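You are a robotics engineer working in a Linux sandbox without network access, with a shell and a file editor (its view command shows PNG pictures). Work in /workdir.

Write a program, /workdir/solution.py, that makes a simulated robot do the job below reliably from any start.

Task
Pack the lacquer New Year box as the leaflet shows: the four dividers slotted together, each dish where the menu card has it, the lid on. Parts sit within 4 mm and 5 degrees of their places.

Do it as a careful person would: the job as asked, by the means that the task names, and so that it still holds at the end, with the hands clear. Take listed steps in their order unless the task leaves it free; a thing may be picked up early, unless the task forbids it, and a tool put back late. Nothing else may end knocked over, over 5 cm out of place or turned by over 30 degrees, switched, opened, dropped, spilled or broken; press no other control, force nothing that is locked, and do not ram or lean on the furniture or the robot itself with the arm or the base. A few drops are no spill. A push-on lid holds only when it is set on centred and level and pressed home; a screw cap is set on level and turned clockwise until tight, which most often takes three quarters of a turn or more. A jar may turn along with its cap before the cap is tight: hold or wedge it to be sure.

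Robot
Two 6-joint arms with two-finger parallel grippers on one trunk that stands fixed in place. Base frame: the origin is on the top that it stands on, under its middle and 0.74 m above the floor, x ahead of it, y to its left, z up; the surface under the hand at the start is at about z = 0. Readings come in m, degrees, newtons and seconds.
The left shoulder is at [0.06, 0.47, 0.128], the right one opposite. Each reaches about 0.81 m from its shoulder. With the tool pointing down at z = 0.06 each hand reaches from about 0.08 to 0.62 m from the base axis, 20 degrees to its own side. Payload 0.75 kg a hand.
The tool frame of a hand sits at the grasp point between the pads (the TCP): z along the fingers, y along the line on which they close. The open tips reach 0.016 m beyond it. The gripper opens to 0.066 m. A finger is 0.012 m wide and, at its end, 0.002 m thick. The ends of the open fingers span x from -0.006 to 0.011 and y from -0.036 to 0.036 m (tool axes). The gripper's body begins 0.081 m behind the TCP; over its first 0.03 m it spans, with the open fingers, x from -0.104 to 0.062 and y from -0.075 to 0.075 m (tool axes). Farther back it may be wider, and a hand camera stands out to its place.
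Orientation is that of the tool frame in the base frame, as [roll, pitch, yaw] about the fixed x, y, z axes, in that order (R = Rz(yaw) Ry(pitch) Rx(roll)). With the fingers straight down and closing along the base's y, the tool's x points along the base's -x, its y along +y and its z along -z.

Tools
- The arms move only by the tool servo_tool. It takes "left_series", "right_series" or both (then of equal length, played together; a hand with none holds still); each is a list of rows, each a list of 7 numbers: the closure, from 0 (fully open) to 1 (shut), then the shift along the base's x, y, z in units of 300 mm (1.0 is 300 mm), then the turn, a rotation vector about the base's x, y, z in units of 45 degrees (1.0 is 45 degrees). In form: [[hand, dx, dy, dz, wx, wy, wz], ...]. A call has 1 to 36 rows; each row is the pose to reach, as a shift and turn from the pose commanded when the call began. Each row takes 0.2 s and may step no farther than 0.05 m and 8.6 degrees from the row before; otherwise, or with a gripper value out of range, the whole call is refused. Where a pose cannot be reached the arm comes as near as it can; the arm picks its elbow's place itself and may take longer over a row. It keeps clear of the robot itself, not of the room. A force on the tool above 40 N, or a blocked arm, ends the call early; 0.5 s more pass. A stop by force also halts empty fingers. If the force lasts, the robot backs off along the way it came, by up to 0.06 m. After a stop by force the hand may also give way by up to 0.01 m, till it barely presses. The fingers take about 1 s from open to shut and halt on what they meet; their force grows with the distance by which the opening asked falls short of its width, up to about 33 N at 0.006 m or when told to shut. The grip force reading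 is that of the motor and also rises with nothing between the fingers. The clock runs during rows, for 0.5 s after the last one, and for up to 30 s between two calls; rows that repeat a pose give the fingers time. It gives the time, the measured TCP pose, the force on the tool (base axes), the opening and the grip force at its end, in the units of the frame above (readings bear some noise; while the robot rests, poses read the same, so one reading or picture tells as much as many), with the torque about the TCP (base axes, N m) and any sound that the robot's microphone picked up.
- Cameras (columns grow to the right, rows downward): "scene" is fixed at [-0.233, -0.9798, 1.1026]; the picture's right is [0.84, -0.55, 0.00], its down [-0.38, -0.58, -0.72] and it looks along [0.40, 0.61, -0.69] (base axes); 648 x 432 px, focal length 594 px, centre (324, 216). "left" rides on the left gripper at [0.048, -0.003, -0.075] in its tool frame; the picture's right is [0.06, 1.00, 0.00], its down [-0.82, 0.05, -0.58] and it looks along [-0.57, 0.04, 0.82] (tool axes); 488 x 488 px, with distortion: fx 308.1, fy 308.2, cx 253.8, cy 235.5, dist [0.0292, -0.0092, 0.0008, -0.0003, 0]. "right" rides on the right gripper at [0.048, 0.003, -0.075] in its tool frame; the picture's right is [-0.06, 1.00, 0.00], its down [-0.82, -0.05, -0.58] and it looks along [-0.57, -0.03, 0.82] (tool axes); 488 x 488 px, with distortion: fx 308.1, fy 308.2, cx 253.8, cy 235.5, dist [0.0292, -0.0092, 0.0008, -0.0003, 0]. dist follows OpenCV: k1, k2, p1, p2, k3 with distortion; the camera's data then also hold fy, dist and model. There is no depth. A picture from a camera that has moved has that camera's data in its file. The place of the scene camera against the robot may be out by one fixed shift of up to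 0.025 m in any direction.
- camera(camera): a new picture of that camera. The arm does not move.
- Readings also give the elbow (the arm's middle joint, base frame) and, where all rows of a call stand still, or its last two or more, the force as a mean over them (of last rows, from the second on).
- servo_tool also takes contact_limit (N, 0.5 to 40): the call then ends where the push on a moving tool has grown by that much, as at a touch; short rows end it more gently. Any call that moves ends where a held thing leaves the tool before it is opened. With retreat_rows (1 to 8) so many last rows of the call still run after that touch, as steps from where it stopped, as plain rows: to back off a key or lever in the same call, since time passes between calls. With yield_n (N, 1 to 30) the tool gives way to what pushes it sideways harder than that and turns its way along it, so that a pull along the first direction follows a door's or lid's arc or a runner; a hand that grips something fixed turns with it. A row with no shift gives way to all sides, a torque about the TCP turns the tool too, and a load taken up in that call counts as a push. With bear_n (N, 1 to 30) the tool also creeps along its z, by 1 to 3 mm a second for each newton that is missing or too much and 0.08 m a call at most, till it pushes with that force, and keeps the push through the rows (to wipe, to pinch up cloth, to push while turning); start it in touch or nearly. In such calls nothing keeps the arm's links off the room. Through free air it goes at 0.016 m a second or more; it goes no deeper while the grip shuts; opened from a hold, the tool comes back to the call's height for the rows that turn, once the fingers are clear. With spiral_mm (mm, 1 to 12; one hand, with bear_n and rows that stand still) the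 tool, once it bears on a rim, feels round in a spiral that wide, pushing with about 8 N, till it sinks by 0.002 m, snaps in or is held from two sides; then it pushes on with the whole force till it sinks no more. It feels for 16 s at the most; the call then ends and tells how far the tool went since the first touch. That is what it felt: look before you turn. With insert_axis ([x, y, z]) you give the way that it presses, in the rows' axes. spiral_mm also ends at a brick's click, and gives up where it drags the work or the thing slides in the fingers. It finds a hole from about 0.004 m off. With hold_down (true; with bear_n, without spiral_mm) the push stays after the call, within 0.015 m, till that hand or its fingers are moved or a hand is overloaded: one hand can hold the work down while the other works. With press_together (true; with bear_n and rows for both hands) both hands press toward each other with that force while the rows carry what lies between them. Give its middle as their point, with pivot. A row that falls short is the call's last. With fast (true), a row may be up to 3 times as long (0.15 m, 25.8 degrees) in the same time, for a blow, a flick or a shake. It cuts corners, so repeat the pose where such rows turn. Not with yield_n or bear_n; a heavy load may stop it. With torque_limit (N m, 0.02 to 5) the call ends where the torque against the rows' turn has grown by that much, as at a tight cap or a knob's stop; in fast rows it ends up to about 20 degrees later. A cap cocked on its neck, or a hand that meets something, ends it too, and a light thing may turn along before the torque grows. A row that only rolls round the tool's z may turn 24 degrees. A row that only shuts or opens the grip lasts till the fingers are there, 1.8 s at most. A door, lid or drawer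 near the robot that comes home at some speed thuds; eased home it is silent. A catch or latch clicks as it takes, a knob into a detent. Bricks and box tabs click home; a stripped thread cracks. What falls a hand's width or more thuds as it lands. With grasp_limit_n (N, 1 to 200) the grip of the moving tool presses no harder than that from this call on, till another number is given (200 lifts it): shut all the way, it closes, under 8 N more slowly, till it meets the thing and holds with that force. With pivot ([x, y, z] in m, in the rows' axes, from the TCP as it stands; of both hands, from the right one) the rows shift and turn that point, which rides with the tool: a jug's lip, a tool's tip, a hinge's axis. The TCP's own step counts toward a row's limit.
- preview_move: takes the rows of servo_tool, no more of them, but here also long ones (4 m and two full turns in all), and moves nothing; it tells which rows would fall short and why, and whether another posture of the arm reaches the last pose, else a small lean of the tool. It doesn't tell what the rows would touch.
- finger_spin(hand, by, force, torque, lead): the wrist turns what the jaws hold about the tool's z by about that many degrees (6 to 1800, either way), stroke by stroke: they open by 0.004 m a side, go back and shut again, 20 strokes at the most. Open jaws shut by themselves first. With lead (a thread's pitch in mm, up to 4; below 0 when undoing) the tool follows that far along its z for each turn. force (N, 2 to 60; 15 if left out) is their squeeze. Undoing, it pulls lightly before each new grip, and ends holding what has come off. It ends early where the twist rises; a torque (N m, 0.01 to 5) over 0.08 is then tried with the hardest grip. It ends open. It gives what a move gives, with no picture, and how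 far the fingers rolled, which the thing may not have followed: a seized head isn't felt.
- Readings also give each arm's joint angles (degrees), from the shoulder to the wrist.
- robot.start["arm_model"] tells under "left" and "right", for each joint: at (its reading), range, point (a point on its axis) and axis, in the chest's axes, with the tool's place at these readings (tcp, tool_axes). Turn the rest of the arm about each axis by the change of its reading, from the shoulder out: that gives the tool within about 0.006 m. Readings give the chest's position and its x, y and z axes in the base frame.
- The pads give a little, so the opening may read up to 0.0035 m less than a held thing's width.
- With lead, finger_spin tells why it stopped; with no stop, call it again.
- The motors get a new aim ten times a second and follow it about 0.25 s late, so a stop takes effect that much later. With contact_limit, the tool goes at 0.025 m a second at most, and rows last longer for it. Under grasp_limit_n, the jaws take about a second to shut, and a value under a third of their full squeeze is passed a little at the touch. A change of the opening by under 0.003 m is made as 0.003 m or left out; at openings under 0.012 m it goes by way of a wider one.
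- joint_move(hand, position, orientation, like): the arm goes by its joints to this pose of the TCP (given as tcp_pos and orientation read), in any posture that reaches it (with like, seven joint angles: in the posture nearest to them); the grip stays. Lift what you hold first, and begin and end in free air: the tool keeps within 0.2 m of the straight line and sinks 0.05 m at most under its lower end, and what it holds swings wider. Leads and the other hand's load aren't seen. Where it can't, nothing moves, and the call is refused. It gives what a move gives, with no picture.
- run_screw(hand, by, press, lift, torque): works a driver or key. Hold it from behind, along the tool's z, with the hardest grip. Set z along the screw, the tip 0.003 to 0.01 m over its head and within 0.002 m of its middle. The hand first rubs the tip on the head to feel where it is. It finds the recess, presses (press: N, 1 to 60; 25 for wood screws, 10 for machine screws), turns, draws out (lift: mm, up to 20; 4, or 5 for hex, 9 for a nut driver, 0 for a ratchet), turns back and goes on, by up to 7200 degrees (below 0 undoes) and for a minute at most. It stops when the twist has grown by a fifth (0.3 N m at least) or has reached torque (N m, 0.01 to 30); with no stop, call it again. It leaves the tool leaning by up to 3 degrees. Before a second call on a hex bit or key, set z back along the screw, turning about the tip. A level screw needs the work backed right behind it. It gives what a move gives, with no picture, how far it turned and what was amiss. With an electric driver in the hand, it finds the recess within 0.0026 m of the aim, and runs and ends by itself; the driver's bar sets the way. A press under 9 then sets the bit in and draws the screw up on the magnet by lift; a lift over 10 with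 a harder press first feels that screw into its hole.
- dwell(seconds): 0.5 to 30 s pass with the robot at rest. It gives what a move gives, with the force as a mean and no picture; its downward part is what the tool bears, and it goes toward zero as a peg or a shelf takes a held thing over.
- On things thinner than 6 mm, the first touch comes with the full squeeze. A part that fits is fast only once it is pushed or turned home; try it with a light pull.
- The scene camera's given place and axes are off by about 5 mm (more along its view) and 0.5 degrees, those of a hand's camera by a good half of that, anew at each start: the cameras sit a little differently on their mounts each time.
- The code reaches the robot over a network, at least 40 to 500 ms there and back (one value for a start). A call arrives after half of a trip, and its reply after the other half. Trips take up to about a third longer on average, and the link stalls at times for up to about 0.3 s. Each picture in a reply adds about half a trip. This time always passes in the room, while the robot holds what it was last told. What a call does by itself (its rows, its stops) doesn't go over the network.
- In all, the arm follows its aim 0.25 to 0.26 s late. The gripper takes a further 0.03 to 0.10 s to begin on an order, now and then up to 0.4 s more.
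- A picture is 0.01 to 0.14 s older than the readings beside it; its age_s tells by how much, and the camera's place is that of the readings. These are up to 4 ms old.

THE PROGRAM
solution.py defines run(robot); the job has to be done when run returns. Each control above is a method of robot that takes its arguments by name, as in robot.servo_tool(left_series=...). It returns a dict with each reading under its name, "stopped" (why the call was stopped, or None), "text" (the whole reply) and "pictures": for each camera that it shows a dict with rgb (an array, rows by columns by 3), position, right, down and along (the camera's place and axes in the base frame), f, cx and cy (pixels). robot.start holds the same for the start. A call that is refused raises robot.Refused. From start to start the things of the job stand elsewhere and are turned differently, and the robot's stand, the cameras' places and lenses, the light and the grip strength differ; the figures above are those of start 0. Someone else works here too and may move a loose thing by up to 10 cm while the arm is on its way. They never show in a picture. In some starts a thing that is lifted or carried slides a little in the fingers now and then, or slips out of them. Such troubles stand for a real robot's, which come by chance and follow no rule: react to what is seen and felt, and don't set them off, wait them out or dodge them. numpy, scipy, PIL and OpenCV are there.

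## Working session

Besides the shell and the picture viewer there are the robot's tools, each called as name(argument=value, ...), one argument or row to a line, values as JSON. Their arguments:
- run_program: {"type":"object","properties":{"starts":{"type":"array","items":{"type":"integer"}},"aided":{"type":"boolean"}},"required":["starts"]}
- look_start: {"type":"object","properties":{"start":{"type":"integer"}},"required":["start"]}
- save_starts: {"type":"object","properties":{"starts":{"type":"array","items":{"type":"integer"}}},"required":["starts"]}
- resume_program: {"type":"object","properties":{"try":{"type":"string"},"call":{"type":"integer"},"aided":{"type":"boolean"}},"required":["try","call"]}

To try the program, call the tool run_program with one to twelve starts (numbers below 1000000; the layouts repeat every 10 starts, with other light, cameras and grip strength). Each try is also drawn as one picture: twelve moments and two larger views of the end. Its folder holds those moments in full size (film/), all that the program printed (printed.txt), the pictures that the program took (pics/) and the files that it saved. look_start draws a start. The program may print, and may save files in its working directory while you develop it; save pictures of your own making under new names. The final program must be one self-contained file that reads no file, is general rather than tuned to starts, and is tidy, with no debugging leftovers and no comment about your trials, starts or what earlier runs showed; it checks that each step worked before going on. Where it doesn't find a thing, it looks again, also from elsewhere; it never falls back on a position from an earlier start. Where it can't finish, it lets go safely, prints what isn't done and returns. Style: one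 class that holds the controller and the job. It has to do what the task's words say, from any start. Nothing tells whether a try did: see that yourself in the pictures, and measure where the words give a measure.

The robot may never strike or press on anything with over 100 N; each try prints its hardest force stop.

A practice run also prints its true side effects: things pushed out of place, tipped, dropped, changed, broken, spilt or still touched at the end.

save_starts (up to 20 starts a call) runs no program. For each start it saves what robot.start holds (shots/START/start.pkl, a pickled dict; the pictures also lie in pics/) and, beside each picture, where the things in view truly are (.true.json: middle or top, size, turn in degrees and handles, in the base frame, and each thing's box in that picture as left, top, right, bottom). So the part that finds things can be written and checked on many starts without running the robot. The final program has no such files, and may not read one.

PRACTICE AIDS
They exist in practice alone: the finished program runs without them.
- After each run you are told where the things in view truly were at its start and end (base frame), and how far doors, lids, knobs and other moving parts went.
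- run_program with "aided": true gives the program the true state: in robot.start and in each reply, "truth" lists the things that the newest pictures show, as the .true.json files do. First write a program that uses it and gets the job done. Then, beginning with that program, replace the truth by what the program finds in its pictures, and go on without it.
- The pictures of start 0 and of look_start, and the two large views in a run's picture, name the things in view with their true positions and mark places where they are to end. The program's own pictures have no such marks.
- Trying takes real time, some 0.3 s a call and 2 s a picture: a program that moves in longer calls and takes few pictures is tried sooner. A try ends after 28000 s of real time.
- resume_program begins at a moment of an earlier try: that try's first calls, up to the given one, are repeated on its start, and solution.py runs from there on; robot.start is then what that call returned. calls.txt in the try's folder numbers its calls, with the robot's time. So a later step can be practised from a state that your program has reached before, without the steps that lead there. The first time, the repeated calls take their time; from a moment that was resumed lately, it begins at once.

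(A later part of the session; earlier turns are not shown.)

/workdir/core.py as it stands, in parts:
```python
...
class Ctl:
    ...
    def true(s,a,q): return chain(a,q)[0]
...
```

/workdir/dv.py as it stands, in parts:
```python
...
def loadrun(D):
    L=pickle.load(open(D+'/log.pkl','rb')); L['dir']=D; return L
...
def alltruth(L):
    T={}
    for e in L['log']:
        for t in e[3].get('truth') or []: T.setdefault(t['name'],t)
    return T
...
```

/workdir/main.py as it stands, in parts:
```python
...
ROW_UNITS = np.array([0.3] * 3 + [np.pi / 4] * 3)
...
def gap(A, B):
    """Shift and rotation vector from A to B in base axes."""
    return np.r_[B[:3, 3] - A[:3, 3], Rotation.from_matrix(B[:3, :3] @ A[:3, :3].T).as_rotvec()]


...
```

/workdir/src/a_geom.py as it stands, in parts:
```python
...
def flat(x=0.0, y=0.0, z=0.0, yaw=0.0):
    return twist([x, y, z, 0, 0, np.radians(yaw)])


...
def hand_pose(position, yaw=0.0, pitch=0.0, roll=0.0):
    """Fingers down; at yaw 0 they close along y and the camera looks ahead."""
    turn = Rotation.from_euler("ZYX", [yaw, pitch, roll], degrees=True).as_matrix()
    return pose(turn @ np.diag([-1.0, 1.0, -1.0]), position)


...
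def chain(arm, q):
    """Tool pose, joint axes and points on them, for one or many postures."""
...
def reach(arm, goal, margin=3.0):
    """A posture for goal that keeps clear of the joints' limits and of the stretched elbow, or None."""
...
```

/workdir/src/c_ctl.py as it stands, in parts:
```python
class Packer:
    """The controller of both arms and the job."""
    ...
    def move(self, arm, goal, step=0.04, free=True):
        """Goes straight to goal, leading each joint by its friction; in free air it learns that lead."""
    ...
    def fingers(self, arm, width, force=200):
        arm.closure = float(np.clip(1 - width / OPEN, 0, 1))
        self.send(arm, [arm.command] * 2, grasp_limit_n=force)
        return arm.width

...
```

```bash
cd /workdir; cat src/c_ctl.py; cat dv.py; cat mont.py
```

```text
class Packer:
    """The controller of both arms and the job."""

    def __init__(self, robot):
        self.robot = robot
        self.arms = {name: make_arm(robot.start, name) for name in HANDS}
        self.left, self.right = self.arms["left"], self.arms["right"]
        self.read(robot.start)
        for arm in self.arms.values():
            arm.command = arm.q.copy()
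        self.box = self.lid = self.rack = self.menu = None

    # ------------------------------------------------------------ moving

    def read(self, reply):
        """Takes over the readings; the tool's pose refines the rounded joint angles."""
        weights = np.array([1e4] * 3 + [1500.0] * 3)
        for name, arm in self.arms.items():
            q = np.radians(reply[name + "_joint angles"])[JOINTS]
            turn = Rotation.from_euler("xyz", reply[name + "_orientation"], degrees=True).as_matrix()
            state = chain(arm, q)
            J = jacobian(*state) * weights[:, None]
            miss = gap(state[0], pose(turn, reply[name + "_tcp_pos"])) * weights
            arm.q = q + np.linalg.solve(J.T @ J + 1500 ** 2 * np.eye(6), J.T @ miss)
            arm.width = reply[name + "_width"]

    def send(self, arm, commands, **options):
        """Plays joint commands as rows. False if the robot stopped short; the command is then unsure."""
        rows = [arm.command]
        for command in commands:
            step, last = gap(*chain(arm, [rows[-1], command])[0]), rows[-1]
            parts = int(max(np.linalg.norm(step[:3]) / 0.045, np.linalg.norm(step[3:]) / 0.135)) + 1
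            rows += [last + (command - last) * (part + 1) / parts for part in range(parts)]
        for first in range(0, len(rows) - 1, 36):
            base, *poses = chain(arm, rows[first:first + 37])[0]
            series = [[float(arm.closure), *(gap(base, T) / ROW_UNITS).tolist()] for T in poses]
            reply = self.robot.servo_tool(**{arm.name + "_series": series}, **options)
            self.read(reply)
            arm.command = rows[first + len(poses)].copy()
            if reply["stopped"] or "out of reach" in reply["text"]:
                arm.command = arm.q + lag_matrix(arm, arm.q) @ arm.lag[:18]
                arm.lag_cov[:6, :6] += np.diag([0.01] * 3 + [0.03] * 3) ** 2
                return False
        return True

    def move(self, arm, goal, step=0.04, free=True):
        """Goes straight to goal, leading each joint by its friction; in free air it learns that lead."""
        end, start, here = reach(arm, goal, 1.5), arm.q.copy(), tool_pose(arm)
        if end is None:
            raise Trouble("a pose is out of the %s arm's reach" % arm.name)
        shift = goal[:3, 3] - here[:3, 3]
        count = int(1.4 * max(np.linalg.norm(shift) / step, abs(end - start).max() / (3 * step))) + 1
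        slack = arm.command - arm.q - lag_matrix(arm, arm.q) @ arm.lag[:18]
        commands, sides, q = [], np.zeros(6), start
        for t in np.linspace(0, 1, count + 1)[1:]:
            t = t * t * (3 - 2 * t)
            middle = start + t * (end - start)
            ahead = posture(arm, pose(tool_pose(arm, middle)[:3, :3], here[:3, 3] + t * shift), middle)
            ahead = middle if ahead is None else ahead
            moving = abs(ahead - q) > np.radians(0.03)
            sides, q = np.where(moving, np.sign(ahead - q), sides), np.where(moving, ahead, q)
            commands.append(q + lag_matrix(arm, q) @ arm.lag[:18] + np.where(sides, sides * arm.lag[18:], slack))
        if self.send(arm, commands + commands[-1:]) and free:
            self.learn(arm, sides, start)
        return gap(tool_pose(arm), goal)

    def learn(self, arm, sides, start):
        """Kalman update of the lead from the joints that were driven in the last move."""
        travel = np.linalg.norm(arm.q - start)
        arm.lag_cov += np.diag(np.r_[np.zeros(6), [np.radians(0.06) ** 2 + (0.003 * travel) ** 2] * 6,
                                     np.zeros(6), [np.radians(0.015) ** 2] * 6])
        H = np.hstack([lag_matrix(arm, arm.q), np.diag(sides)])[sides != 0]
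        miss = (arm.command - arm.q)[sides != 0] - H @ arm.lag
        noise = np.radians(0.08 + 0.1 * min(travel, 1.0)) ** 2 + (0.3 * miss) ** 2
        gain = arm.lag_cov @ H.T @ np.linalg.inv(H @ arm.lag_cov @ H.T + np.diag(noise))
        arm.lag = arm.lag + gain @ miss
        arm.lag[18:] = np.maximum(arm.lag[18:], 0)
        arm.lag_cov = arm.lag_cov - gain @ H @ arm.lag_cov

    def settle(self, arm, goal, within=0.001, step=0.04, tries=6):
        """Moves, then corrects until the tool is at goal; a degree counts as 1.5 mm."""
        for _ in range(tries):
            miss = self.move(arm, goal, step)
            if max(np.linalg.norm(miss[:3]), 0.086 * np.linalg.norm(miss[3:])) < within:
                break
        return miss

    def fingers(self, arm, width, force=200):
        arm.closure = float(np.clip(1 - width / OPEN, 0, 1))
        self.send(arm, [arm.command] * 2, grasp_limit_n=force)
        return arm.width

    def travel(self, arm, goal, height):
        """Rises to height if lower, crosses over, and comes down to goal."""
        here = tool_pose(arm)
        if here[2, 3] < height - 0.01:
            self.move(arm, flat(z=height - here[2, 3]) @ here)
        if goal[2, 3] < height - 0.01:
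            self.move(arm, flat(z=height - goal[2, 3]) @ goal)
        return self.move(arm, goal)

    # ------------------------------------------------------------ looking and calibrating

    def look(self, arm):
        return make_view(self.robot.camera(camera=arm.name)["pictures"][arm.name], arm)

    def viewpoint(self, arm, target, yaw, pitch, roll, distance):
        """The nearest safe pose to the wanted one from which the camera has target in sight, or None."""
        for change in (0, 10, -10, 20, -20, -30, -40):
            for further in (0, 0.04, -0.04, 0.08, 0.14):
                T = hand_pose([0, 0, 0], yaw, pitch + change, roll)
                T[:3, 3] = target - T[:3, :3] @ (np.array([-0.4, 0, 0.917]) * (distance + further) + MOUNTS[arm.name][:3])
                around = np.linalg.norm(T[:2, 3] - arm.points[0, :2])
                if (T[2, 3] > 0.12 and T[0, 3] < 0.43 and around > 0.16 and np.linalg.norm(T[:2, 3]) > 0.2
                        and reach(arm, T, 8) is not None):
                    return T
        return None

    def find_square(self, view, thing, near=None):
        """Pose of the box or the lid in this view, or None; near is where it last was."""
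        spot, model = (spot_box, box_edges) if thing == "box" else (spot_lid, lid_edges)
        score, guess = spot(view, *(((0.35, -0.2), 0.5) if near is None else (near[:2, 3], 0.27)))
        if score < 0.2:
            return None
        found = fit(view, guess, model, [0.02] * 3 + [0.08] * 3, (30, 18, 10, 6, 3, 2, 2))
        return found if found.count > 45 and found.share > 0.45 else None

    def calibrate(self, arm, sightings):
        """Finds the arm's errors and the things' places that explain the sightings, and each one's misfit."""
        names = sorted({name for name, _ in sightings})
        places = {name: level(tool_pose(arm, found.q) @ arm.mount @ found.local) for name, found in sightings}
        postures, size = np.array([found.q for _, found in sightings]), 6 * len(sightings)
        spread = np.r_[ERROR_SPREAD, [0.3] * 3 * len(names)]

        def things(x):
            return {name: places[name] @ flat(a, b, 0, np.degrees(c))
                    for name, (a, b, c) in zip(names, x[18:].reshape(-1, 3))}

        def misfit(x):
            offsets, mount, base = arm_errors(arm, x)
            cameras, at = base @ chain(arm, postures + offsets)[0] @ mount, things(x)
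            seen = [found.root @ untwist(inverse(camera @ found.local) @ at[name]) + found.rest
                    for camera, (name, found) in zip(cameras, sightings)]
            shared = (at["box"] - self.box)[:2, 3] / 0.001 if arm is self.left else []
            return np.concatenate(seen + [x / spread, shared])

        x = np.r_[arm.errors, np.zeros(3 * len(names))]
        for tolerance in (1e3, 30, 10, 5, 5, 5):
            miss = misfit(x)
            J = np.array([misfit(x + d) - miss for d in np.eye(len(x)) * 1e-6]).T / 1e-6
            misfits = np.linalg.norm(miss[:size].reshape(-1, 6), axis=1)
            weights = np.r_[np.repeat(1 / np.sqrt(1 + (misfits / tolerance) ** 2), 6), np.ones(len(miss) - size)]
            x = x - np.linalg.lstsq(J * weights[:, None], miss * weights, rcond=None)[0]
        arm.errors = x[:18]
        arm.offsets, arm.mount, arm.base = arm_errors(arm, x)
        return things(x), misfits

    def inspect(self, arm, target, angles):
        """A picture of target from (yaw, pitch, roll, distance), or None if there is no such viewpoint."""
        goal = self.viewpoint(arm, np.r_[target[:2], 0.03], *angles)
        if goal is None:
            return None
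        self.travel(arm, goal, 0.12)
        return self.look(arm)

    def park(self, arm):
        self.travel(arm, hand_pose([0.25, 0.33, 0.22] if arm is self.left else [0.3, -0.36, 0.2]), 0.13)

    def survey_right(self):
        """Finds the box and the lid, and calibrates the right arm on them."""
        arm, sightings, things = self.right, [], {}
        for thing, searches, angles in (
                ("box", [(0.35, -0.17), (0.35, -0.35), (0.33, 0.0)],
                 [(100, 25, 0, 0.24), (130, 5, -10, 0.24), (50, -5, 12, 0.24), (-40, 15, -10, 0.22)]),
                ("lid", [(0.45, -0.45), (0.35, -0.55), (0.45, -0.25)],
                 [(65, 15, 10, 0.22), (45, 0, -12, 0.2), (0, 25, 0, 0.2), (-35, 0, 12, 0.22), (-65, 10, -8, 0.22)])):
            pending = [(place, (yaw, 12, 0, 0.3)) for yaw in (0, 45, -30) for place in searches]
            while pending:
                place, angle = pending.pop(0)
                view = self.inspect(arm, things[thing][:2, 3] if place is None else place, angle)
                found = view and self.find_square(view, thing, things.get(thing))
                if found:
                    if thing not in things:
                        pending = [(None, angle) for angle in angles]
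                    sightings.append((thing, found))
                    things, misfits = self.calibrate(arm, sightings)
                    arm.calibrated = len(sightings) >= 4
            if thing not in things:
                raise Trouble("the %s was not found" % thing)
        self.box, self.lid = things["box"], things["lid"]
        return misfits

    def survey_menu(self):
        for aside in (0.02, 0.08, -0.04, 0.15, -0.1, 0.25):
            for x, z, pitch in ((0.35, 0.16, -20), (0.39, 0.18, -25)):
                self.travel(self.right, hand_pose([x, self.lid[1, 3] + aside, z], 0, pitch), 0.12)
                self.menu = read_menu(self.look(self.right), self.lid[1, 3] + aside)
                if self.menu:
                    return
        raise Trouble("the menu card could not be read")

    def track(self, view, thing):
        """Checks the place of the box or the lid in a view and updates it; False if it is not seen there."""
        model = box_edges if thing == "box" else lid_edges
        found = fit(view, getattr(self, thing), model, PLANAR, (6, 3, 2, 2))
        if found.count < 30 or found.share < 0.5:
            return False
        setattr(self, thing, level(found.pose))
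        return found

    # ------------------------------------------------------------ the dividers

    def find_divider(self, view, guess, colour):
        model = divider_edges(colour)
        found = fit(view, guess, model, [0.004, 0.001, 0.0002, 0.002, 0.002, 0.05], (8, 5, 3))
        shift, clarity = lengthwise(view, found.pose, colour, 0.035)
        found = fit(view, found.pose @ flat(0, shift), model, [0.002, 0.0001, 0.0002, 0.002, 0.002, 0.02], (2, 2))
        self.note("divider", found.count, found.share, shift, clarity, untwist(inverse(guess) @ found.pose) * 1e3)
        return level(found.pose, guess[2, 3]) if found.count > 35 and clarity > 0.9 else None

    def find_rack(self, slots):
        """Looks for the row of dividers that are still in the rack."""
        for place, yaw in (((0.23, -0.41), 90), ((0.23, -0.33), 50), ((0.25, -0.52), 90), ((0.23, -0.41), 0)):
            view = self.inspect(self.right, place, (yaw, 20, 0, 0.28))
            if view:
                score, rack = spot_dividers(view, place, 0.2, range(-180, 180, 3), slots, (self.box, self.lid))
                self.note("rack", score, rack[:2, 3], heading(rack))
                if score > 0.33:
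                    return rack
        raise Trouble("the dividers were not found")

    def along(self, T):
        """The hand's yaw, of the two along a divider at T, that suits the wrist better."""
        return min((heading(T) + 90, heading(T) - 90), key=lambda yaw: abs((yaw - 30 + 180) % 360 - 180))

    def take_divider(self, slots):
        """Takes the first of the dividers that are left; gives its pose in the tool's frame."""
        arm, (at, colour) = self.right, next(iter(slots.items()))
        for _ in range(5):
            if self.rack is None:
                self.rack = self.find_rack(slots)
            divider = self.rack @ flat(at, 0, RACK_FLOOR)
            above = hand_pose([0, 0, 0], self.along(divider), 28)
            above[:3, 3] = divider[:3, 3] + [0, 0, 0.235] - above[:3, :3] @ arm.mount[:3, 3]
            self.travel(arm, above, 0.12)
            divider = self.find_divider(self.look(arm), divider, colour)
            if divider is None:
                self.rack = None
                continue
            self.rack = divider @ flat(-at, 0, -RACK_FLOOR)
            grip = hand_pose(divider[:3, 3] + [0, 0, 0.022], self.along(divider)) @ flat(-0.004)
            self.fingers(arm, 0.02)
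            self.move(arm, flat(z=0.045) @ grip)
            self.settle(arm, flat(z=0.025) @ grip)
            self.look(arm)
            self.note("grip", self.settle(arm, grip, 0.0008, 0.01) * 1e3)
            held = inverse(tool_pose(arm)) @ divider
            held[1, 3] = 0
            width = self.fingers(arm, 0)
            self.note("width", width)
            self.move(arm, flat(z=0.025) @ grip, 0.01)
            self.move(arm, flat(z=0.07) @ grip)
            if arm.width > 0.0015:
                return held
            self.fingers(arm, OPEN)
        raise Trouble("a %s divider could not be taken" % colour)

    def relax(self, arm):
        """Takes the strain off the joints where they are."""
        self.send(arm, [arm.q + lag_matrix(arm, arm.q) @ arm.lag[:18]] * 2)

    def set_divider(self, held, seat):
        """Lowers a held divider into the box askew, so that its ends clear the walls, then squares and seats it."""
        arm = self.right
        if abs((heading(self.box @ seat @ inverse(held)) + 180 - 30 + 180) % 360 - 180) > 90:
            seat = seat @ flat(yaw=180)

        def goal(height, askew=0.0):
            return self.box @ seat @ flat(z=height, yaw=askew) @ inverse(held)

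        self.travel(arm, goal(0.065, 15), 0.095)
        view = self.look(arm)
        before = self.box
        found = self.track(view, "box")
        self.note("box", found and (found.count, found.share), untwist(inverse(before) @ self.box) * 1e3)
        self.note("hover", self.settle(arm, goal(0.055, 15)) * 1e3)
        self.note("low", self.settle(arm, goal(0.03, 15), 0.0007, 0.01) * 1e3)
        self.note("square", self.move(arm, goal(0.029), 0.01, free=False) * 1e3)
        self.note("square", self.move(arm, goal(0.028), 0.01, free=False) * 1e3)
        self.look(arm)
        for height in (0.018, 0.008, -0.003, -0.008):
            self.note("down", height, self.move(arm, goal(height), 0.005, free=False) * 1e3)
        self.note("seated", untwist(inverse(self.box @ seat) @ tool_pose(arm) @ held) * 1e3)
        self.look(arm)
        self.relax(arm)
        self.fingers(arm, 0.016)
        self.move(arm, flat(z=0.08) @ tool_pose(arm), 0.02)
        self.fingers(arm, OPEN)

    def note(self, *what):
        pass
import pickle,sys,time,glob,json
from main import *
from mont import mont
np.set_printoptions(precision=2,suppress=True,linewidth=220)
def load006():
    L=pickle.load(open('runs/006_start2/log.pkl','rb'))
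    class R: start=L[0][1]
    P=Packer(R); V={}; TH={}
    for h in ('right','left'):
        a=P.arms[h]; S=[]; near={}; E=[e for e in L if e[0]=='pic' and e[1]==h]
        for i,e in enumerate(E[:22]):
            P.read(e[3]); v=make_view(e[2]['pictures'][h],a); k='box' if i<12 else 'lid'
            f=P.find_square(v,k,near.get(k))
            if f is None: continue
            S.append((k,f)); near,m=P.calibrate(a,S); a.calibrated=len(S)>=4
        V[h]=[]; TH[h]=near
        for e in E:
            P.read(e[3]); V[h].append(make_view(e[2]['pictures'][h],a))
    return P,V,TH,L[0][1]['truth']
def top(v,T,half,cell):
    im,ok=lookup(v,v.rgb,apply(T,grid(half,cell)))
    im=np.clip(im*(0.5+0.5*ok[...,None]),0,255).astype(np.uint8)[::-1,::-1,::-1]
    return np.ascontiguousarray(im)
def show(v,pts=(),col=(0,255,0),s=1,im=None,world=True):
    if im is None: im=cv2.resize(np.clip(v.rgb[:,:,::-1],0,255).astype(np.uint8),None,fx=s,fy=s,interpolation=cv2.INTER_CUBIC)
    if len(pts):
        px=project(v,apply(inverse(v.T),pts)) if world else pts
        for p in px:
            if abs(p).max()<2000: cv2.circle(im,(int((p[0]+.5)*s*16-8),int((p[1]+.5)*s*16-8)),14,col,-1,cv2.LINE_AA,4)
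    return im
def loadrun(D):
    L=pickle.load(open(D+'/log.pkl','rb')); L['dir']=D; return L
def view_of(L,k,final=True):
    s=L['shots'][k]; a=L['arms'][s['hand']]
    pic=dict(s['pic'],rgb=cv2.imread(shotfile(L,k))[:,:,::-1])
    b=Record(**a.__dict__); b.q=s['q']; b.width=s['width']
    if not final: b.offsets,b.mount,b.base=arm_errors(b,s['errors']); b.calibrated=s['cal']
    v=make_view(pic,b); v.shot=s; v.arm=b; return v

U=np.r_[[1e3]*3,[57.3]*3]
def recal(L):
    P=Packer.__new__(Packer); P.arms=L['arms']; P.left,P.right=P.arms['left'],P.arms['right']
    for a in P.arms.values(): a.errors=np.zeros(18); a.offsets,a.mount,a.base=arm_errors(a,a.errors)
    th,m=P.calibrate(P.right,L['state']['S']); P.box,P.lid=th['box'],th['lid']
    t2,m2=P.calibrate(P.left,L['state']['SL']); return P,m,m2

def shotfile(L,k):
    s=L['shots'][k]
    if 'file' in s: return s['file']
    return sorted(f for f in glob.glob(L['dir']+'/pics/*.png') if '/000_' not in f)[k]

def alltruth(L):
    T={}
    for e in L['log']:
        for t in e[3].get('truth') or []: T.setdefault(t['name'],t)
    return T
def gauge(P,T):
    A=np.array([T[k]['centre'][:2] for k in ('lacquer box','lacquer lid')]); B=np.array([P.box[:2,3],P.lid[:2,3]])
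    ang=lambda d:np.degrees(np.arctan2(d[1],d[0])); G=flat(yaw=ang(B[1]-B[0])-ang(A[1]-A[0]))
    G[:2,3]=B.mean(0)-G[:2,:2]@A.mean(0); return G
import sys,cv2,numpy as np
def mont(files,out,cols=3,scale=1,flip=True,label=True):
    ims=[]
    for f in files:
        im=cv2.imread(f) if isinstance(f,str) else f
        if flip and im.shape[0]==im.shape[1]: im=im[::-1,::-1].copy()
        if scale!=1: im=cv2.resize(im,None,fx=scale,fy=scale,interpolation=cv2.INTER_CUBIC if scale>1 else cv2.INTER_AREA)
        if label and isinstance(f,str): cv2.putText(im,f.split('/')[-1][:-4],(3,14),0,0.45,(255,0,255),1)
        ims.append(im)
    H=max(i.shape[0] for i in ims);W=max(i.shape[1] for i in ims)
    rows=(len(ims)+cols-1)//cols
    M=np.zeros((rows*H,cols*W,3),np.uint8)
    for k,i in enumerate(ims): M[k//cols*H:k//cols*H+i.shape[0],k%cols*W:k%cols*W+i.shape[1]]=i
    cv2.imwrite(out,M)
if __name__=='__main__':
    mont(sys.argv[4:],sys.argv[1],int(sys.argv[2]),float(sys.argv[3]))
```

View /workdir/start0/pics/000_scene.png

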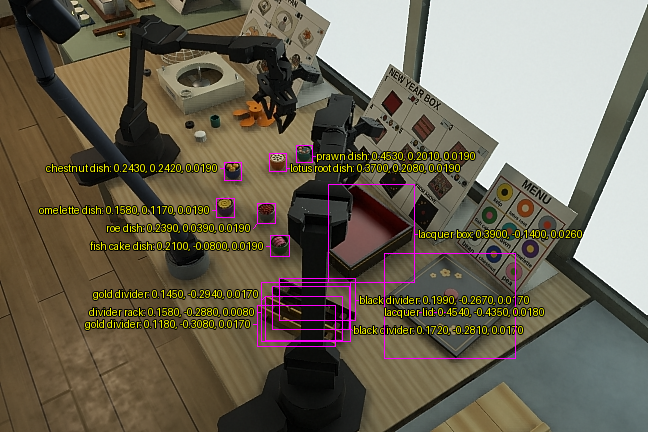

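```bash
cd /workdir; ls runs runs/010_start22; cut -c1-260 runs/010_start22/out.txt | head -20; python3 -c "
import pickle,numpy as np
np.set_printoptions(precision=3,suppress=True)
s=pickle.load(open('shots/0/start.pkl','rb'))
m=s['arm_model']['right']
for k,v in m.items(): print(k,v)
"
python3 - <<'E'
import json,glob
import numpy as np
for k in range(10):
    T={}
    for f in glob.glob('/workdir/shots/%d/pics/*.true.json'%k):
        d=json.load(open(f))
        d=d if isinstance(d,list) else d.get('things',d)
        for t in d: T[t['name']]=t
    print(k,[(n,np.round(t['centre'][:2],3).tolist(),round(t['yaw']),round(float(np.hypot(t['centre'][0]-.06,t['centre'][1]+.47)),3)) for n,t in T.items() if 'divider' in n and 'rack' not in n])
E
```

```text
runs:
002_start1
003_start1
004_start1
004_start2
004_start8
005_start2
006_start2
007_start2
008_start20
008_start23
008_start28
009_start20
009_start21
009_start23
009_start24
009_start26
009_start28
010_start22

runs/010_start22:
calls.txt
ck_survey.pkl
film
film.png
log.pkl
out.txt
pics
printed.txt
s003_r.png
s005_r.png
s007_r.png
s009_r.png
s011_r.png
s013_r.png
s015_r.png
s017_r.png
s019_r.png
s021_r.png
s023_r.png
s025_r.png
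s027_r.png
s029_r.png
s038_r.png
s051_r.png
s060_r.png
s073_r.png
s082_r.png
s095_r.png
s104_r.png
s117_r.png
s126_r.png
solution.py
[2.66 3.46 1.54 3.61 1.83 5.25 1.85 1.52 1.55 1.49 4.65] dq [-0.    0.37 -0.34 -0.79 -1.35 -6.6 ] mount [-1.12 -0.53  2.73  0.26  0.13 -0.03] base [-0.   -0.    1.37  0.04 -0.1  -0.  ]
['kelp', 'lotus root', 'roe', 'fish cake', 'prawn', 'omelette', 'bean', 'chestnut', 'pea']
MARK survey 25 t=48
27 rack 0.6078 [ 0.24 -0.43] -6.0
29 divider 71 0.8875 -0.0015 1.9492 [-0.61 -1.5   0.01 -0.   -0.   21.06]
NOTE 31 None ["right hand out of reach, approached as far as the arm can: row 6 (row 6: the arm would meet the robot's body; short by 0.005 m and 2.0 degrees)"]
NOTE 32 None ["right hand out of reach, approached as far as the arm can: row 1 (row 1: the arm would meet the robot's body; short by 0.02 m and 1.0 degrees)"]
NOTE 33 None ["right hand out of reach, approached as far as the arm can: row 1 (row 1: the arm would meet the robot's body; short by 0.018 m and 1.0 degrees)"]
NOTE 34 None ["right hand out of reach, approached as far as the arm can: row 1 (row 1: the arm would meet the robot's body; short by 0.019 m and 1.0 degrees)"]
NOTE 35 None ["right hand out of reach, approached as far as the arm can: row 1 (row 1: the arm would meet the robot's body; short by 0.019 m and 1.0 degrees)"]
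NOTE 36 None ["right hand out of reach, approached as far as the arm can: row 1 (row 1: the arm would meet the robot's body; short by 0.018 m and 1.0 degrees)"]
NOTE 37 None ["right hand out of reach, approached as far as the arm can: row 1 (row 1: the arm would meet the robot's body; short by 0.019 m and 1.0 degrees)"]
NOTE 39 None ["right hand out of reach, approached as far as the arm can: row 1 (row 1: the arm would meet the robot's body; short by 0.005 m and 1.0 degrees)"]
NOTE 40 None ["right hand out of reach, approached as far as the arm can: row 1 (row 1: the arm would meet the robot's body; short by 0.005 m and 1.0 degrees)"]
NOTE 41 None ["right hand out of reach, approached as far as the arm can: row 1 (row 1: the arm would meet the robot's body; short by 0.006 m and 1.0 degrees)"]
NOTE 42 None ["right hand out of reach, approached as far as the arm can: row 1 (row 1: the arm would meet the robot's body; short by 0.006 m and 1.0 degrees)"]
NOTE 43 None ["right hand out of reach, approached as far as the arm can: row 1 (row 1: the arm would meet the robot's body; short by 0.006 m and 1.0 degrees)"]
NOTE 44 None ["right hand out of reach, approached as far as the arm can: row 1 (row 1: the arm would meet the robot's body; short by 0.006 m and 1.0 degrees)"]
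44 grip [  0.35  -0.23 -53.63  46.49 -22.58  -1.25]
45 width 0.0
at [51.22, 13.35, 0.0, 74.05, -0.05, 93.3, 51.11]
range [[-175.0, 175.0], [-104.0, 70.0], [0.0, 0.0], [2.0, 178.0], [-175.0, 175.0], [-105.0, 126.0], [-175.0, 175.0]]
point [[0.06, -0.47, -0.048], [0.06, -0.47, 0.0], [0.06, -0.47, 0.0], [0.1397, -0.3708, 0.2782], [0.2648, -0.2151, 0.2873], [0.3274, -0.1372, 0.2918], [0.3266, -0.1383, 0.1871]]
axis [[0.0, 0.0, 1.0], [-0.7796, 0.6263, 0.0], [0.0, 0.0, 0.0], [-0.7796, 0.6263, 0.0], [0.6257, 0.7788, 0.0455], [-0.7795, 0.6264, -0.0008], [-0.007, -0.0099, -0.9999]]
slides [False, False, False, False, False, False, False]
tcp [0.3261, -0.1392, 0.0921]
tool_axes [[-1.0, -0.0011, 0.0062], [-0.0012, 1.0, -0.0099], [-0.0062, -0.0099, -0.9999]]
0 [('gold divider', [0.145, -0.294], -63, 0.195), ('black divider', [0.199, -0.267], -63, 0.246)]
1 [('gold divider', [0.233, -0.43], -102, 0.178), ('black divider', [0.291, -0.443], -102, 0.233)]
2 [('gold divider', [0.218, -0.429], -95, 0.163), ('black divider', [0.278, -0.434], -95, 0.221)]
3 [('gold divider', [0.194, -0.443], -81, 0.137), ('black divider', [0.283, -0.429], -81, 0.227)]
4 [('gold divider', [0.224, -0.442], -81, 0.166), ('black divider', [0.283, -0.433], -81, 0.226)]
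5 [('gold divider', [0.206, -0.372], -87, 0.176), ('black divider', [0.266, -0.369], -87, 0.229)]
6 [('gold divider', [0.239, -0.421], -88, 0.186), ('black divider', [0.299, -0.419], -88, 0.244)]
7 [('gold divider', [0.238, -0.42], -109, 0.185), ('black divider', [0.294, -0.44], -109, 0.236)]
8 [('gold divider', [0.223, -0.516], -110, 0.169), ('black divider', [0.279, -0.536], -110, 0.229)]
9 [('gold divider', [0.212, -0.447], -91, 0.154), ('black divider', [0.272, -0.448], -91, 0.213)]
```

```bash
cd /workdir; cat > solution.py <<'E'
import sys; sys.path.insert(0,'/workdir')
from spy import *
def run(robot):
    sys.stdout=open('out.txt','w',buffering=1); s=Packer(robot); a=s.right
    s.move(a,hand_pose([.27,-.40,.16],60))
    base=chain(a,a.command)[0]
    def pv(T):
        up=flat(z=.1)@T
        o=robot.preview_move(right_series=[[0.7,*(gap(base,X)/ROW_UNITS).tolist()] for X in (up,T)])
        return o
    o=pv(hand_pose([.188,-.426,.027],85)); print({k:v for k,v in o.items() if k!='pictures'})
    o=pv(hand_pose([.288,-.426,.027],85)); print({k:v for k,v in o.items() if k!='pictures'})
    R=[]
    for (x,y,h) in ((.188,-.426,-5),(.182,-.447,-1),(.118,-.308,27),(.195,-.506,-20),(.194,-.443,9)):
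      for side in (90,-90):
        for off in (-.04,0,.04):
          line=''
          for pitch in (-30,-15,0,15,30):
            D=flat(x,y,.027,h)@flat(0,off)
            T=hand_pose(D[:3,3],h+side,pitch)
            t=pv(T)['text']; bad='short' in t
            import re
            m=re.findall(r'short by ([\d.]+)',t)
            line+=' %8s'%(m[-1] if m else ('?' if bad else 'ok'))+('L' if reach(a,T) is None else ' ')
            R.append((x,y,h,side,off,pitch,t))
          print(x,y,side,off,line)
    pickle.dump(R,open('R.pkl','wb'))
E
```

```text
(no output)
```

run_program(
  starts=[22],
)

```text
start 22: the program ran to its end; ended at 14 s after 153 calls; force stops 0; side effects: none; picture: runs/011_start22/film.png
truly, at the start (base frame, m): lacquer box middle [0.387, -0.134, 0.026], turned -78.0 degrees; gold divider middle [0.188, -0.426, 0.017], turned -95.0 degrees; black divider middle [0.248, -0.431, 0.017], turned -95.0 degrees; gold divider middle [0.218, -0.429, 0.017], turned -95.0 degrees; black divider middle [0.278, -0.434, 0.017], turned -95.0 degrees; bean dish middle [0.34, 0.034, 0.019], turned -101.0 degrees; chestnut dish middle [0.25, 0.229, 0.019], turned -88.0 degrees; pea dish middle [0.448, 0.12, 0.019], turned -26.0 degrees; fish cake dish middle [0.213, 0.04, 0.019], turned 4.0 degrees; prawn dish middle [0.423, 0.214, 0.019], turned 81.0 degrees; omelette dish middle [0.18, 0.113, 0.019], turned 77.0 degrees; kelp dish middle [0.48, 0.041, 0.019], turned 141.0 degrees; lotus root dish middle [0.341, 0.214, 0.019], turned -145.0 degrees; roe dish middle [0.318, 0.119, 0.019], turned -142.0 degrees; lacquer lid middle [0.445, -0.441, 0.018], turned -89.0 degrees; leaflet middle [0.641, -0.054, 0.133],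 turned -91.0 degrees
truly, at the end (base frame, m): lacquer box middle [0.387, -0.134, 0.026], turned -78.0 degrees; gold divider middle [0.188, -0.426, 0.017], turned -95.0 degrees; black divider middle [0.248, -0.431, 0.017], turned -95.0 degrees; gold divider middle [0.218, -0.429, 0.017], turned -95.0 degrees; black divider middle [0.278, -0.434, 0.017], turned -95.0 degrees; bean dish middle [0.34, 0.034, 0.019], turned -101.0 degrees; chestnut dish middle [0.25, 0.229, 0.019], turned -88.0 degrees; pea dish middle [0.448, 0.12, 0.019], turned -26.0 degrees; fish cake dish middle [0.213, 0.04, 0.019], turned 4.0 degrees; prawn dish middle [0.423, 0.214, 0.019], turned 81.0 degrees; omelette dish middle [0.18, 0.113, 0.019], turned 77.0 degrees; kelp dish middle [0.48, 0.041, 0.019], turned 141.0 degrees; lotus root dish middle [0.341, 0.214, 0.019], turned -145.0 degrees; roe dish middle [0.318, 0.119, 0.019], turned -142.0 degrees; lacquer lid middle [0.445, -0.441, 0.018], turned -89.0 degrees; divider rack middle [0.233, -0.43, 0.008], turned -95.0 degrees
```

```bash
cd /workdir; cut -c1-900 runs/011*/out.txt | head -40
```

```text
{'stopped': None, 'text': "right hand would fall short: row 2 (row 2: the arm would meet the robot's body; short by 0.066 m and 0.0 degrees; no clear posture reaches the last pose from here)", 'right hand would fall short': "row 2 (row 2: the arm would meet the robot's body; short by 0.066 m and 0.0 degrees; no clear posture reaches the last pose from here)"}
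{'stopped': None, 'text': 'every row is in reach', 'every row is in reach': ''}
0.188 -0.426 90 -0.04     0.071     0.072     0.069     0.069     0.069 
0.188 -0.426 90 0     0.069     0.069     0.066     0.068     0.066 
0.188 -0.426 90 0.04     0.055     0.055     0.052     0.055     0.059 
0.188 -0.426 -90 -0.04     0.072     0.072     0.069     0.069     0.068 
0.188 -0.426 -90 0     0.069     0.069     0.067     0.067     0.067 
0.188 -0.426 -90 0.04        ok     0.034      0.04     0.044     0.047 
0.182 -0.447 90 -0.04     0.071     0.072     0.069     0.069     0.069 
0.182 -0.447 90 0     0.071     0.072     0.069     0.069     0.069 
0.182 -0.447 90 0.04     0.069     0.069     0.068     0.068     0.066 
0.182 -0.447 -90 -0.04      0.07      0.07     0.067     0.067     0.067 
0.182 -0.447 -90 0      0.07      0.07     0.067     0.067     0.066 
0.182 -0.447 -90 0.04     0.067     0.067     0.065     0.066     0.065 
0.118 -0.308 90 -0.04     0.054     0.051     0.048     0.042     0.056 
0.118 -0.308 90 0     0.028        ok        ok        ok        ok 
0.118 -0.308 90 0.04        ok        ok        ok        ok        ok 
0.118 -0.308 -90 -0.04        ok     0.032      0.04     0.044     0.047 
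0.118 -0.308 -90 0        ok        ok        ok        ok     0.025 
0.118 -0.308 -90 0.04        ok        ok        ok        ok     0.014 
0.195 -0.506 90 -0.04     0.072     0.072     0.069     0.069     0.069 
0.195 -0.506 90 0     0.072      0.07     0.069     0.069     0.069 
0.195 -0.506 90 0.04     0.056     0.054     0.051     0.045     0.044 
0.195 -0.506 -90 -0.04     0.069     0.068     0.067     0.067     0.065 
0.195 -0.506 -90 0     0.069     0.068     0.067     0.067     0.065 
0.195 -0.506 -90 0.04     0.042     0.043     0.045     0.046      0.05 
0.194 -0.443 90 -0.04     0.071     0.071     0.069     0.069     0.067 
0.194 -0.443 90 0     0.069     0.069     0.069     0.066     0.066 
0.194 -0.443 90 0.04     0.069     0.069     0.066     0.066     0.066 
0.194 -0.443 -90 -0.04      0.07      0.07     0.067     0.067     0.066 
0.194 -0.443 -90 0     0.067     0.067     0.065     0.065     0.065 
0.194 -0.443 -90 0.04     0.067     0.067     0.065     0.065     0.065 
```

```bash
cd /workdir; cat > solution.py <<'E'
import sys,re; sys.path.insert(0,'/workdir')
from spy import *
def run(robot):
    sys.stdout=open('out.txt','w',buffering=1); s=Packer(robot); a=s.right
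    s.move(a,hand_pose([.27,-.40,.16],60)); s.fingers(a,.02)
    base=chain(a,a.command)[0]
    def pv(T,c=.7):
        up=flat(z=.1)@T
        t=robot.preview_move(right_series=[[c,*(gap(base,X)/ROW_UNITS).tolist()] for X in (up,T)])['text']
        return 'short' not in t
    for yaw,pitch,roll in ((90,0,0),(-90,0,0),(0,0,0),(90,0,15),(90,0,-15),(90,30,0),(-90,30,0),(90,-30,0),(-90,-30,0),(0,-30,0)):
        line=''
        for y in (-.62,-.58,-.54,-.5,-.47,-.44,-.4,-.36,-.32):
            lo,hi=.1,.26
            for _ in range(6):
                m=(lo+hi)/2
                if pv(hand_pose([m,y,.027],yaw,pitch,roll)): hi=m
                else: lo=m
            line+=' %.3f'%hi
        print('%4d %4d %4d'%(yaw,pitch,roll),line)
E
```

```text
(no output)
```

run_program(
  starts=[22],
)

```text
start 22: the program ran to its end; ended at 38 s after 542 calls; force stops 0; side effects: none; picture: runs/012_start22/film.png
truly, at the start (base frame, m): lacquer box middle [0.387, -0.134, 0.026], turned -78.0 degrees; gold divider middle [0.188, -0.426, 0.017], turned -95.0 degrees; black divider middle [0.248, -0.431, 0.017], turned -95.0 degrees; gold divider middle [0.218, -0.429, 0.017], turned -95.0 degrees; black divider middle [0.278, -0.434, 0.017], turned -95.0 degrees; bean dish middle [0.34, 0.034, 0.019], turned -101.0 degrees; chestnut dish middle [0.25, 0.229, 0.019], turned -88.0 degrees; pea dish middle [0.448, 0.12, 0.019], turned -26.0 degrees; fish cake dish middle [0.213, 0.04, 0.019], turned 4.0 degrees; prawn dish middle [0.423, 0.214, 0.019], turned 81.0 degrees; omelette dish middle [0.18, 0.113, 0.019], turned 77.0 degrees; kelp dish middle [0.48, 0.041, 0.019], turned 141.0 degrees; lotus root dish middle [0.341, 0.214, 0.019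], turned -145.0 degrees; roe dish middle [0.318, 0.119, 0.019], turned -142.0 degrees; lacquer lid middle [0.445, -0.441, 0.018], turned -89.0 degrees; leaflet middle [0.641, -0.054, 0.133], turned -91.0 degrees
truly, at the end (base frame, m): lacquer box middle [0.387, -0.134, 0.026], turned -78.0 degrees; gold divider middle [0.188, -0.426, 0.017], turned -95.0 degrees; black divider middle [0.248, -0.431, 0.017], turned -95.0 degrees; gold divider middle [0.218, -0.429, 0.017], turned -95.0 degrees; black divider middle [0.278, -0.434, 0.017], turned -95.0 degrees; bean dish middle [0.34, 0.034, 0.019], turned -101.0 degrees; chestnut dish middle [0.25, 0.229, 0.019], turned -88.0 degrees; pea dish middle [0.448, 0.12, 0.019], turned -26.0 degrees; fish cake dish middle [0.213, 0.04, 0.019], turned 4.0 degrees; prawn dish middle [0.423, 0.214, 0.019], turned 81.0 degrees; omelette dish middle [0.18, 0.113, 0.019], turned 77.0 degrees; kelp dish middle [0.48, 0.041, 0.019], turned 141.0 degrees; lotus root dish middle [0.341, 0.214, 0.019], turned -145.0 degrees; roe dish middle [0.318, 0.119, 0.019], turned -142.0 degrees; lacquer lid middle [0.445, -0.441, 0.018], turned -89.0 degrees; divider rack middle [0.233, -0.43, 0.008], turned -95.0 degrees
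```

```bash
cd /workdir; cut -c1-900 runs/012*/out.txt | head -40
```

```text
  90    0    0  0.103 0.170 0.203 0.208 0.208 0.203 0.205 0.182 0.103
 -90    0    0  0.103 0.177 0.208 0.208 0.208 0.205 0.205 0.175 0.103
   0    0    0  0.103 0.182 0.200 0.200 0.200 0.198 0.198 0.180 0.103
  90    0   15  0.103 0.153 0.190 0.195 0.195 0.193 0.190 0.165 0.103
  90    0  -15  0.150 0.185 0.218 0.222 0.222 0.220 0.218 0.195 0.103
  90   30    0  0.195 0.198 0.210 0.210 0.208 0.205 0.193 0.143 0.103
 -90   30    0  0.103 0.125 0.193 0.208 0.210 0.210 0.208 0.200 0.195
  90  -30    0  0.103 0.103 0.190 0.208 0.210 0.210 0.208 0.200 0.177
 -90  -30    0  0.170 0.200 0.210 0.208 0.208 0.205 0.193 0.125 0.103
   0  -30    0  0.103 0.203 0.258 0.260 0.260 0.260 0.258 0.205 0.103
```

```bash
cd /workdir; python3 mont.py v/a.png 3 1 runs/010_start22/s027_r.png runs/010_start22/s029_r.png runs/010_start22/s038_r.png; grep -h -A12 '"divider rack"' shots/*/pics/*.true.json | tr -d ' \n' | head -c 600; python3 - <<'E'
import pickle
L=pickle.load(open('/workdir/runs/009_start20/log.pkl','rb')) if 0 else None
E
python3 - <<'E'
import sys; sys.path.insert(0,'/workdir')
from dv import *
for r in (20,21,23,24,26,28):
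    T=alltruth(loadrun('runs/009_start%d'%r)); print(r,{k:v for k,v in T.get('divider rack',{}).items() if k!='box'})
E
```

```text
{"time_s":0.0,"things":[{"name":"lacquerbox","centre":[0.39,-0.14,0.026],"size":[0.212,0.212,0.052],"yaw":-83.0,"tilt":0,"foot_top_z":[0.0,0.052],"box":[-3,6,88,274]},{"name":"golddivider","centre":[0.118,-0.308,0.017],"size":[0.199,0.004,0.024],"yaw":-63.0,"tilt":0,"foot_top_z":[0.005,0.029]},{"name":"blackdivider","centre":[0.172,-0.281,0.017],"size":[0.199,0.004,0.024],"yaw":-63.0,"tilt":0,"foot_top_z":[0.005,0.029]},{"name":"golddivider","centre":[0.145,-0.294,0.017],"size":[0.199,0.004,0.024],"yaw":-63.0,"tilt":0,"foot_top_z":[0.005,0.029]},{"name":"blackdivider","centre":[0.199,-0.267,0.20 {'name': 'divider rack', 'centre': [0.158, -0.288, 0.008], 'size': [0.17, 0.116, 0.015], 'yaw': -63.0, 'tilt': 0, 'foot_top_z': [0.0, 0.015]}
21 {'name': 'divider rack', 'centre': [0.247, -0.434, 0.008], 'size': [0.17, 0.116, 0.015], 'yaw': -102.0, 'tilt': 0, 'foot_top_z': [0.0, 0.015]}
23 {'name': 'divider rack', 'centre': [0.239, -0.436, 0.008], 'size': [0.17, 0.116, 0.015], 'yaw': -81.0, 'tilt': 0, 'foot_top_z': [0.0, 0.015]}
24 {'name': 'divider rack', 'centre': [0.239, -0.439, 0.008], 'size': [0.17, 0.116, 0.015], 'yaw': -81.0, 'tilt': 0, 'foot_top_z': [0.0, 0.015]}
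26 {'name': 'divider rack', 'centre': [0.254, -0.42, 0.008], 'size': [0.17, 0.116, 0.015], 'yaw': -88.0, 'tilt': 0, 'foot_top_z': [0.0, 0.015]}
28 {'name': 'divider rack', 'centre': [0.237, -0.521, 0.008], 'size': [0.17, 0.116, 0.015], 'yaw': -110.0, 'tilt': 0, 'foot_top_z': [0.0, 0.015]}
```

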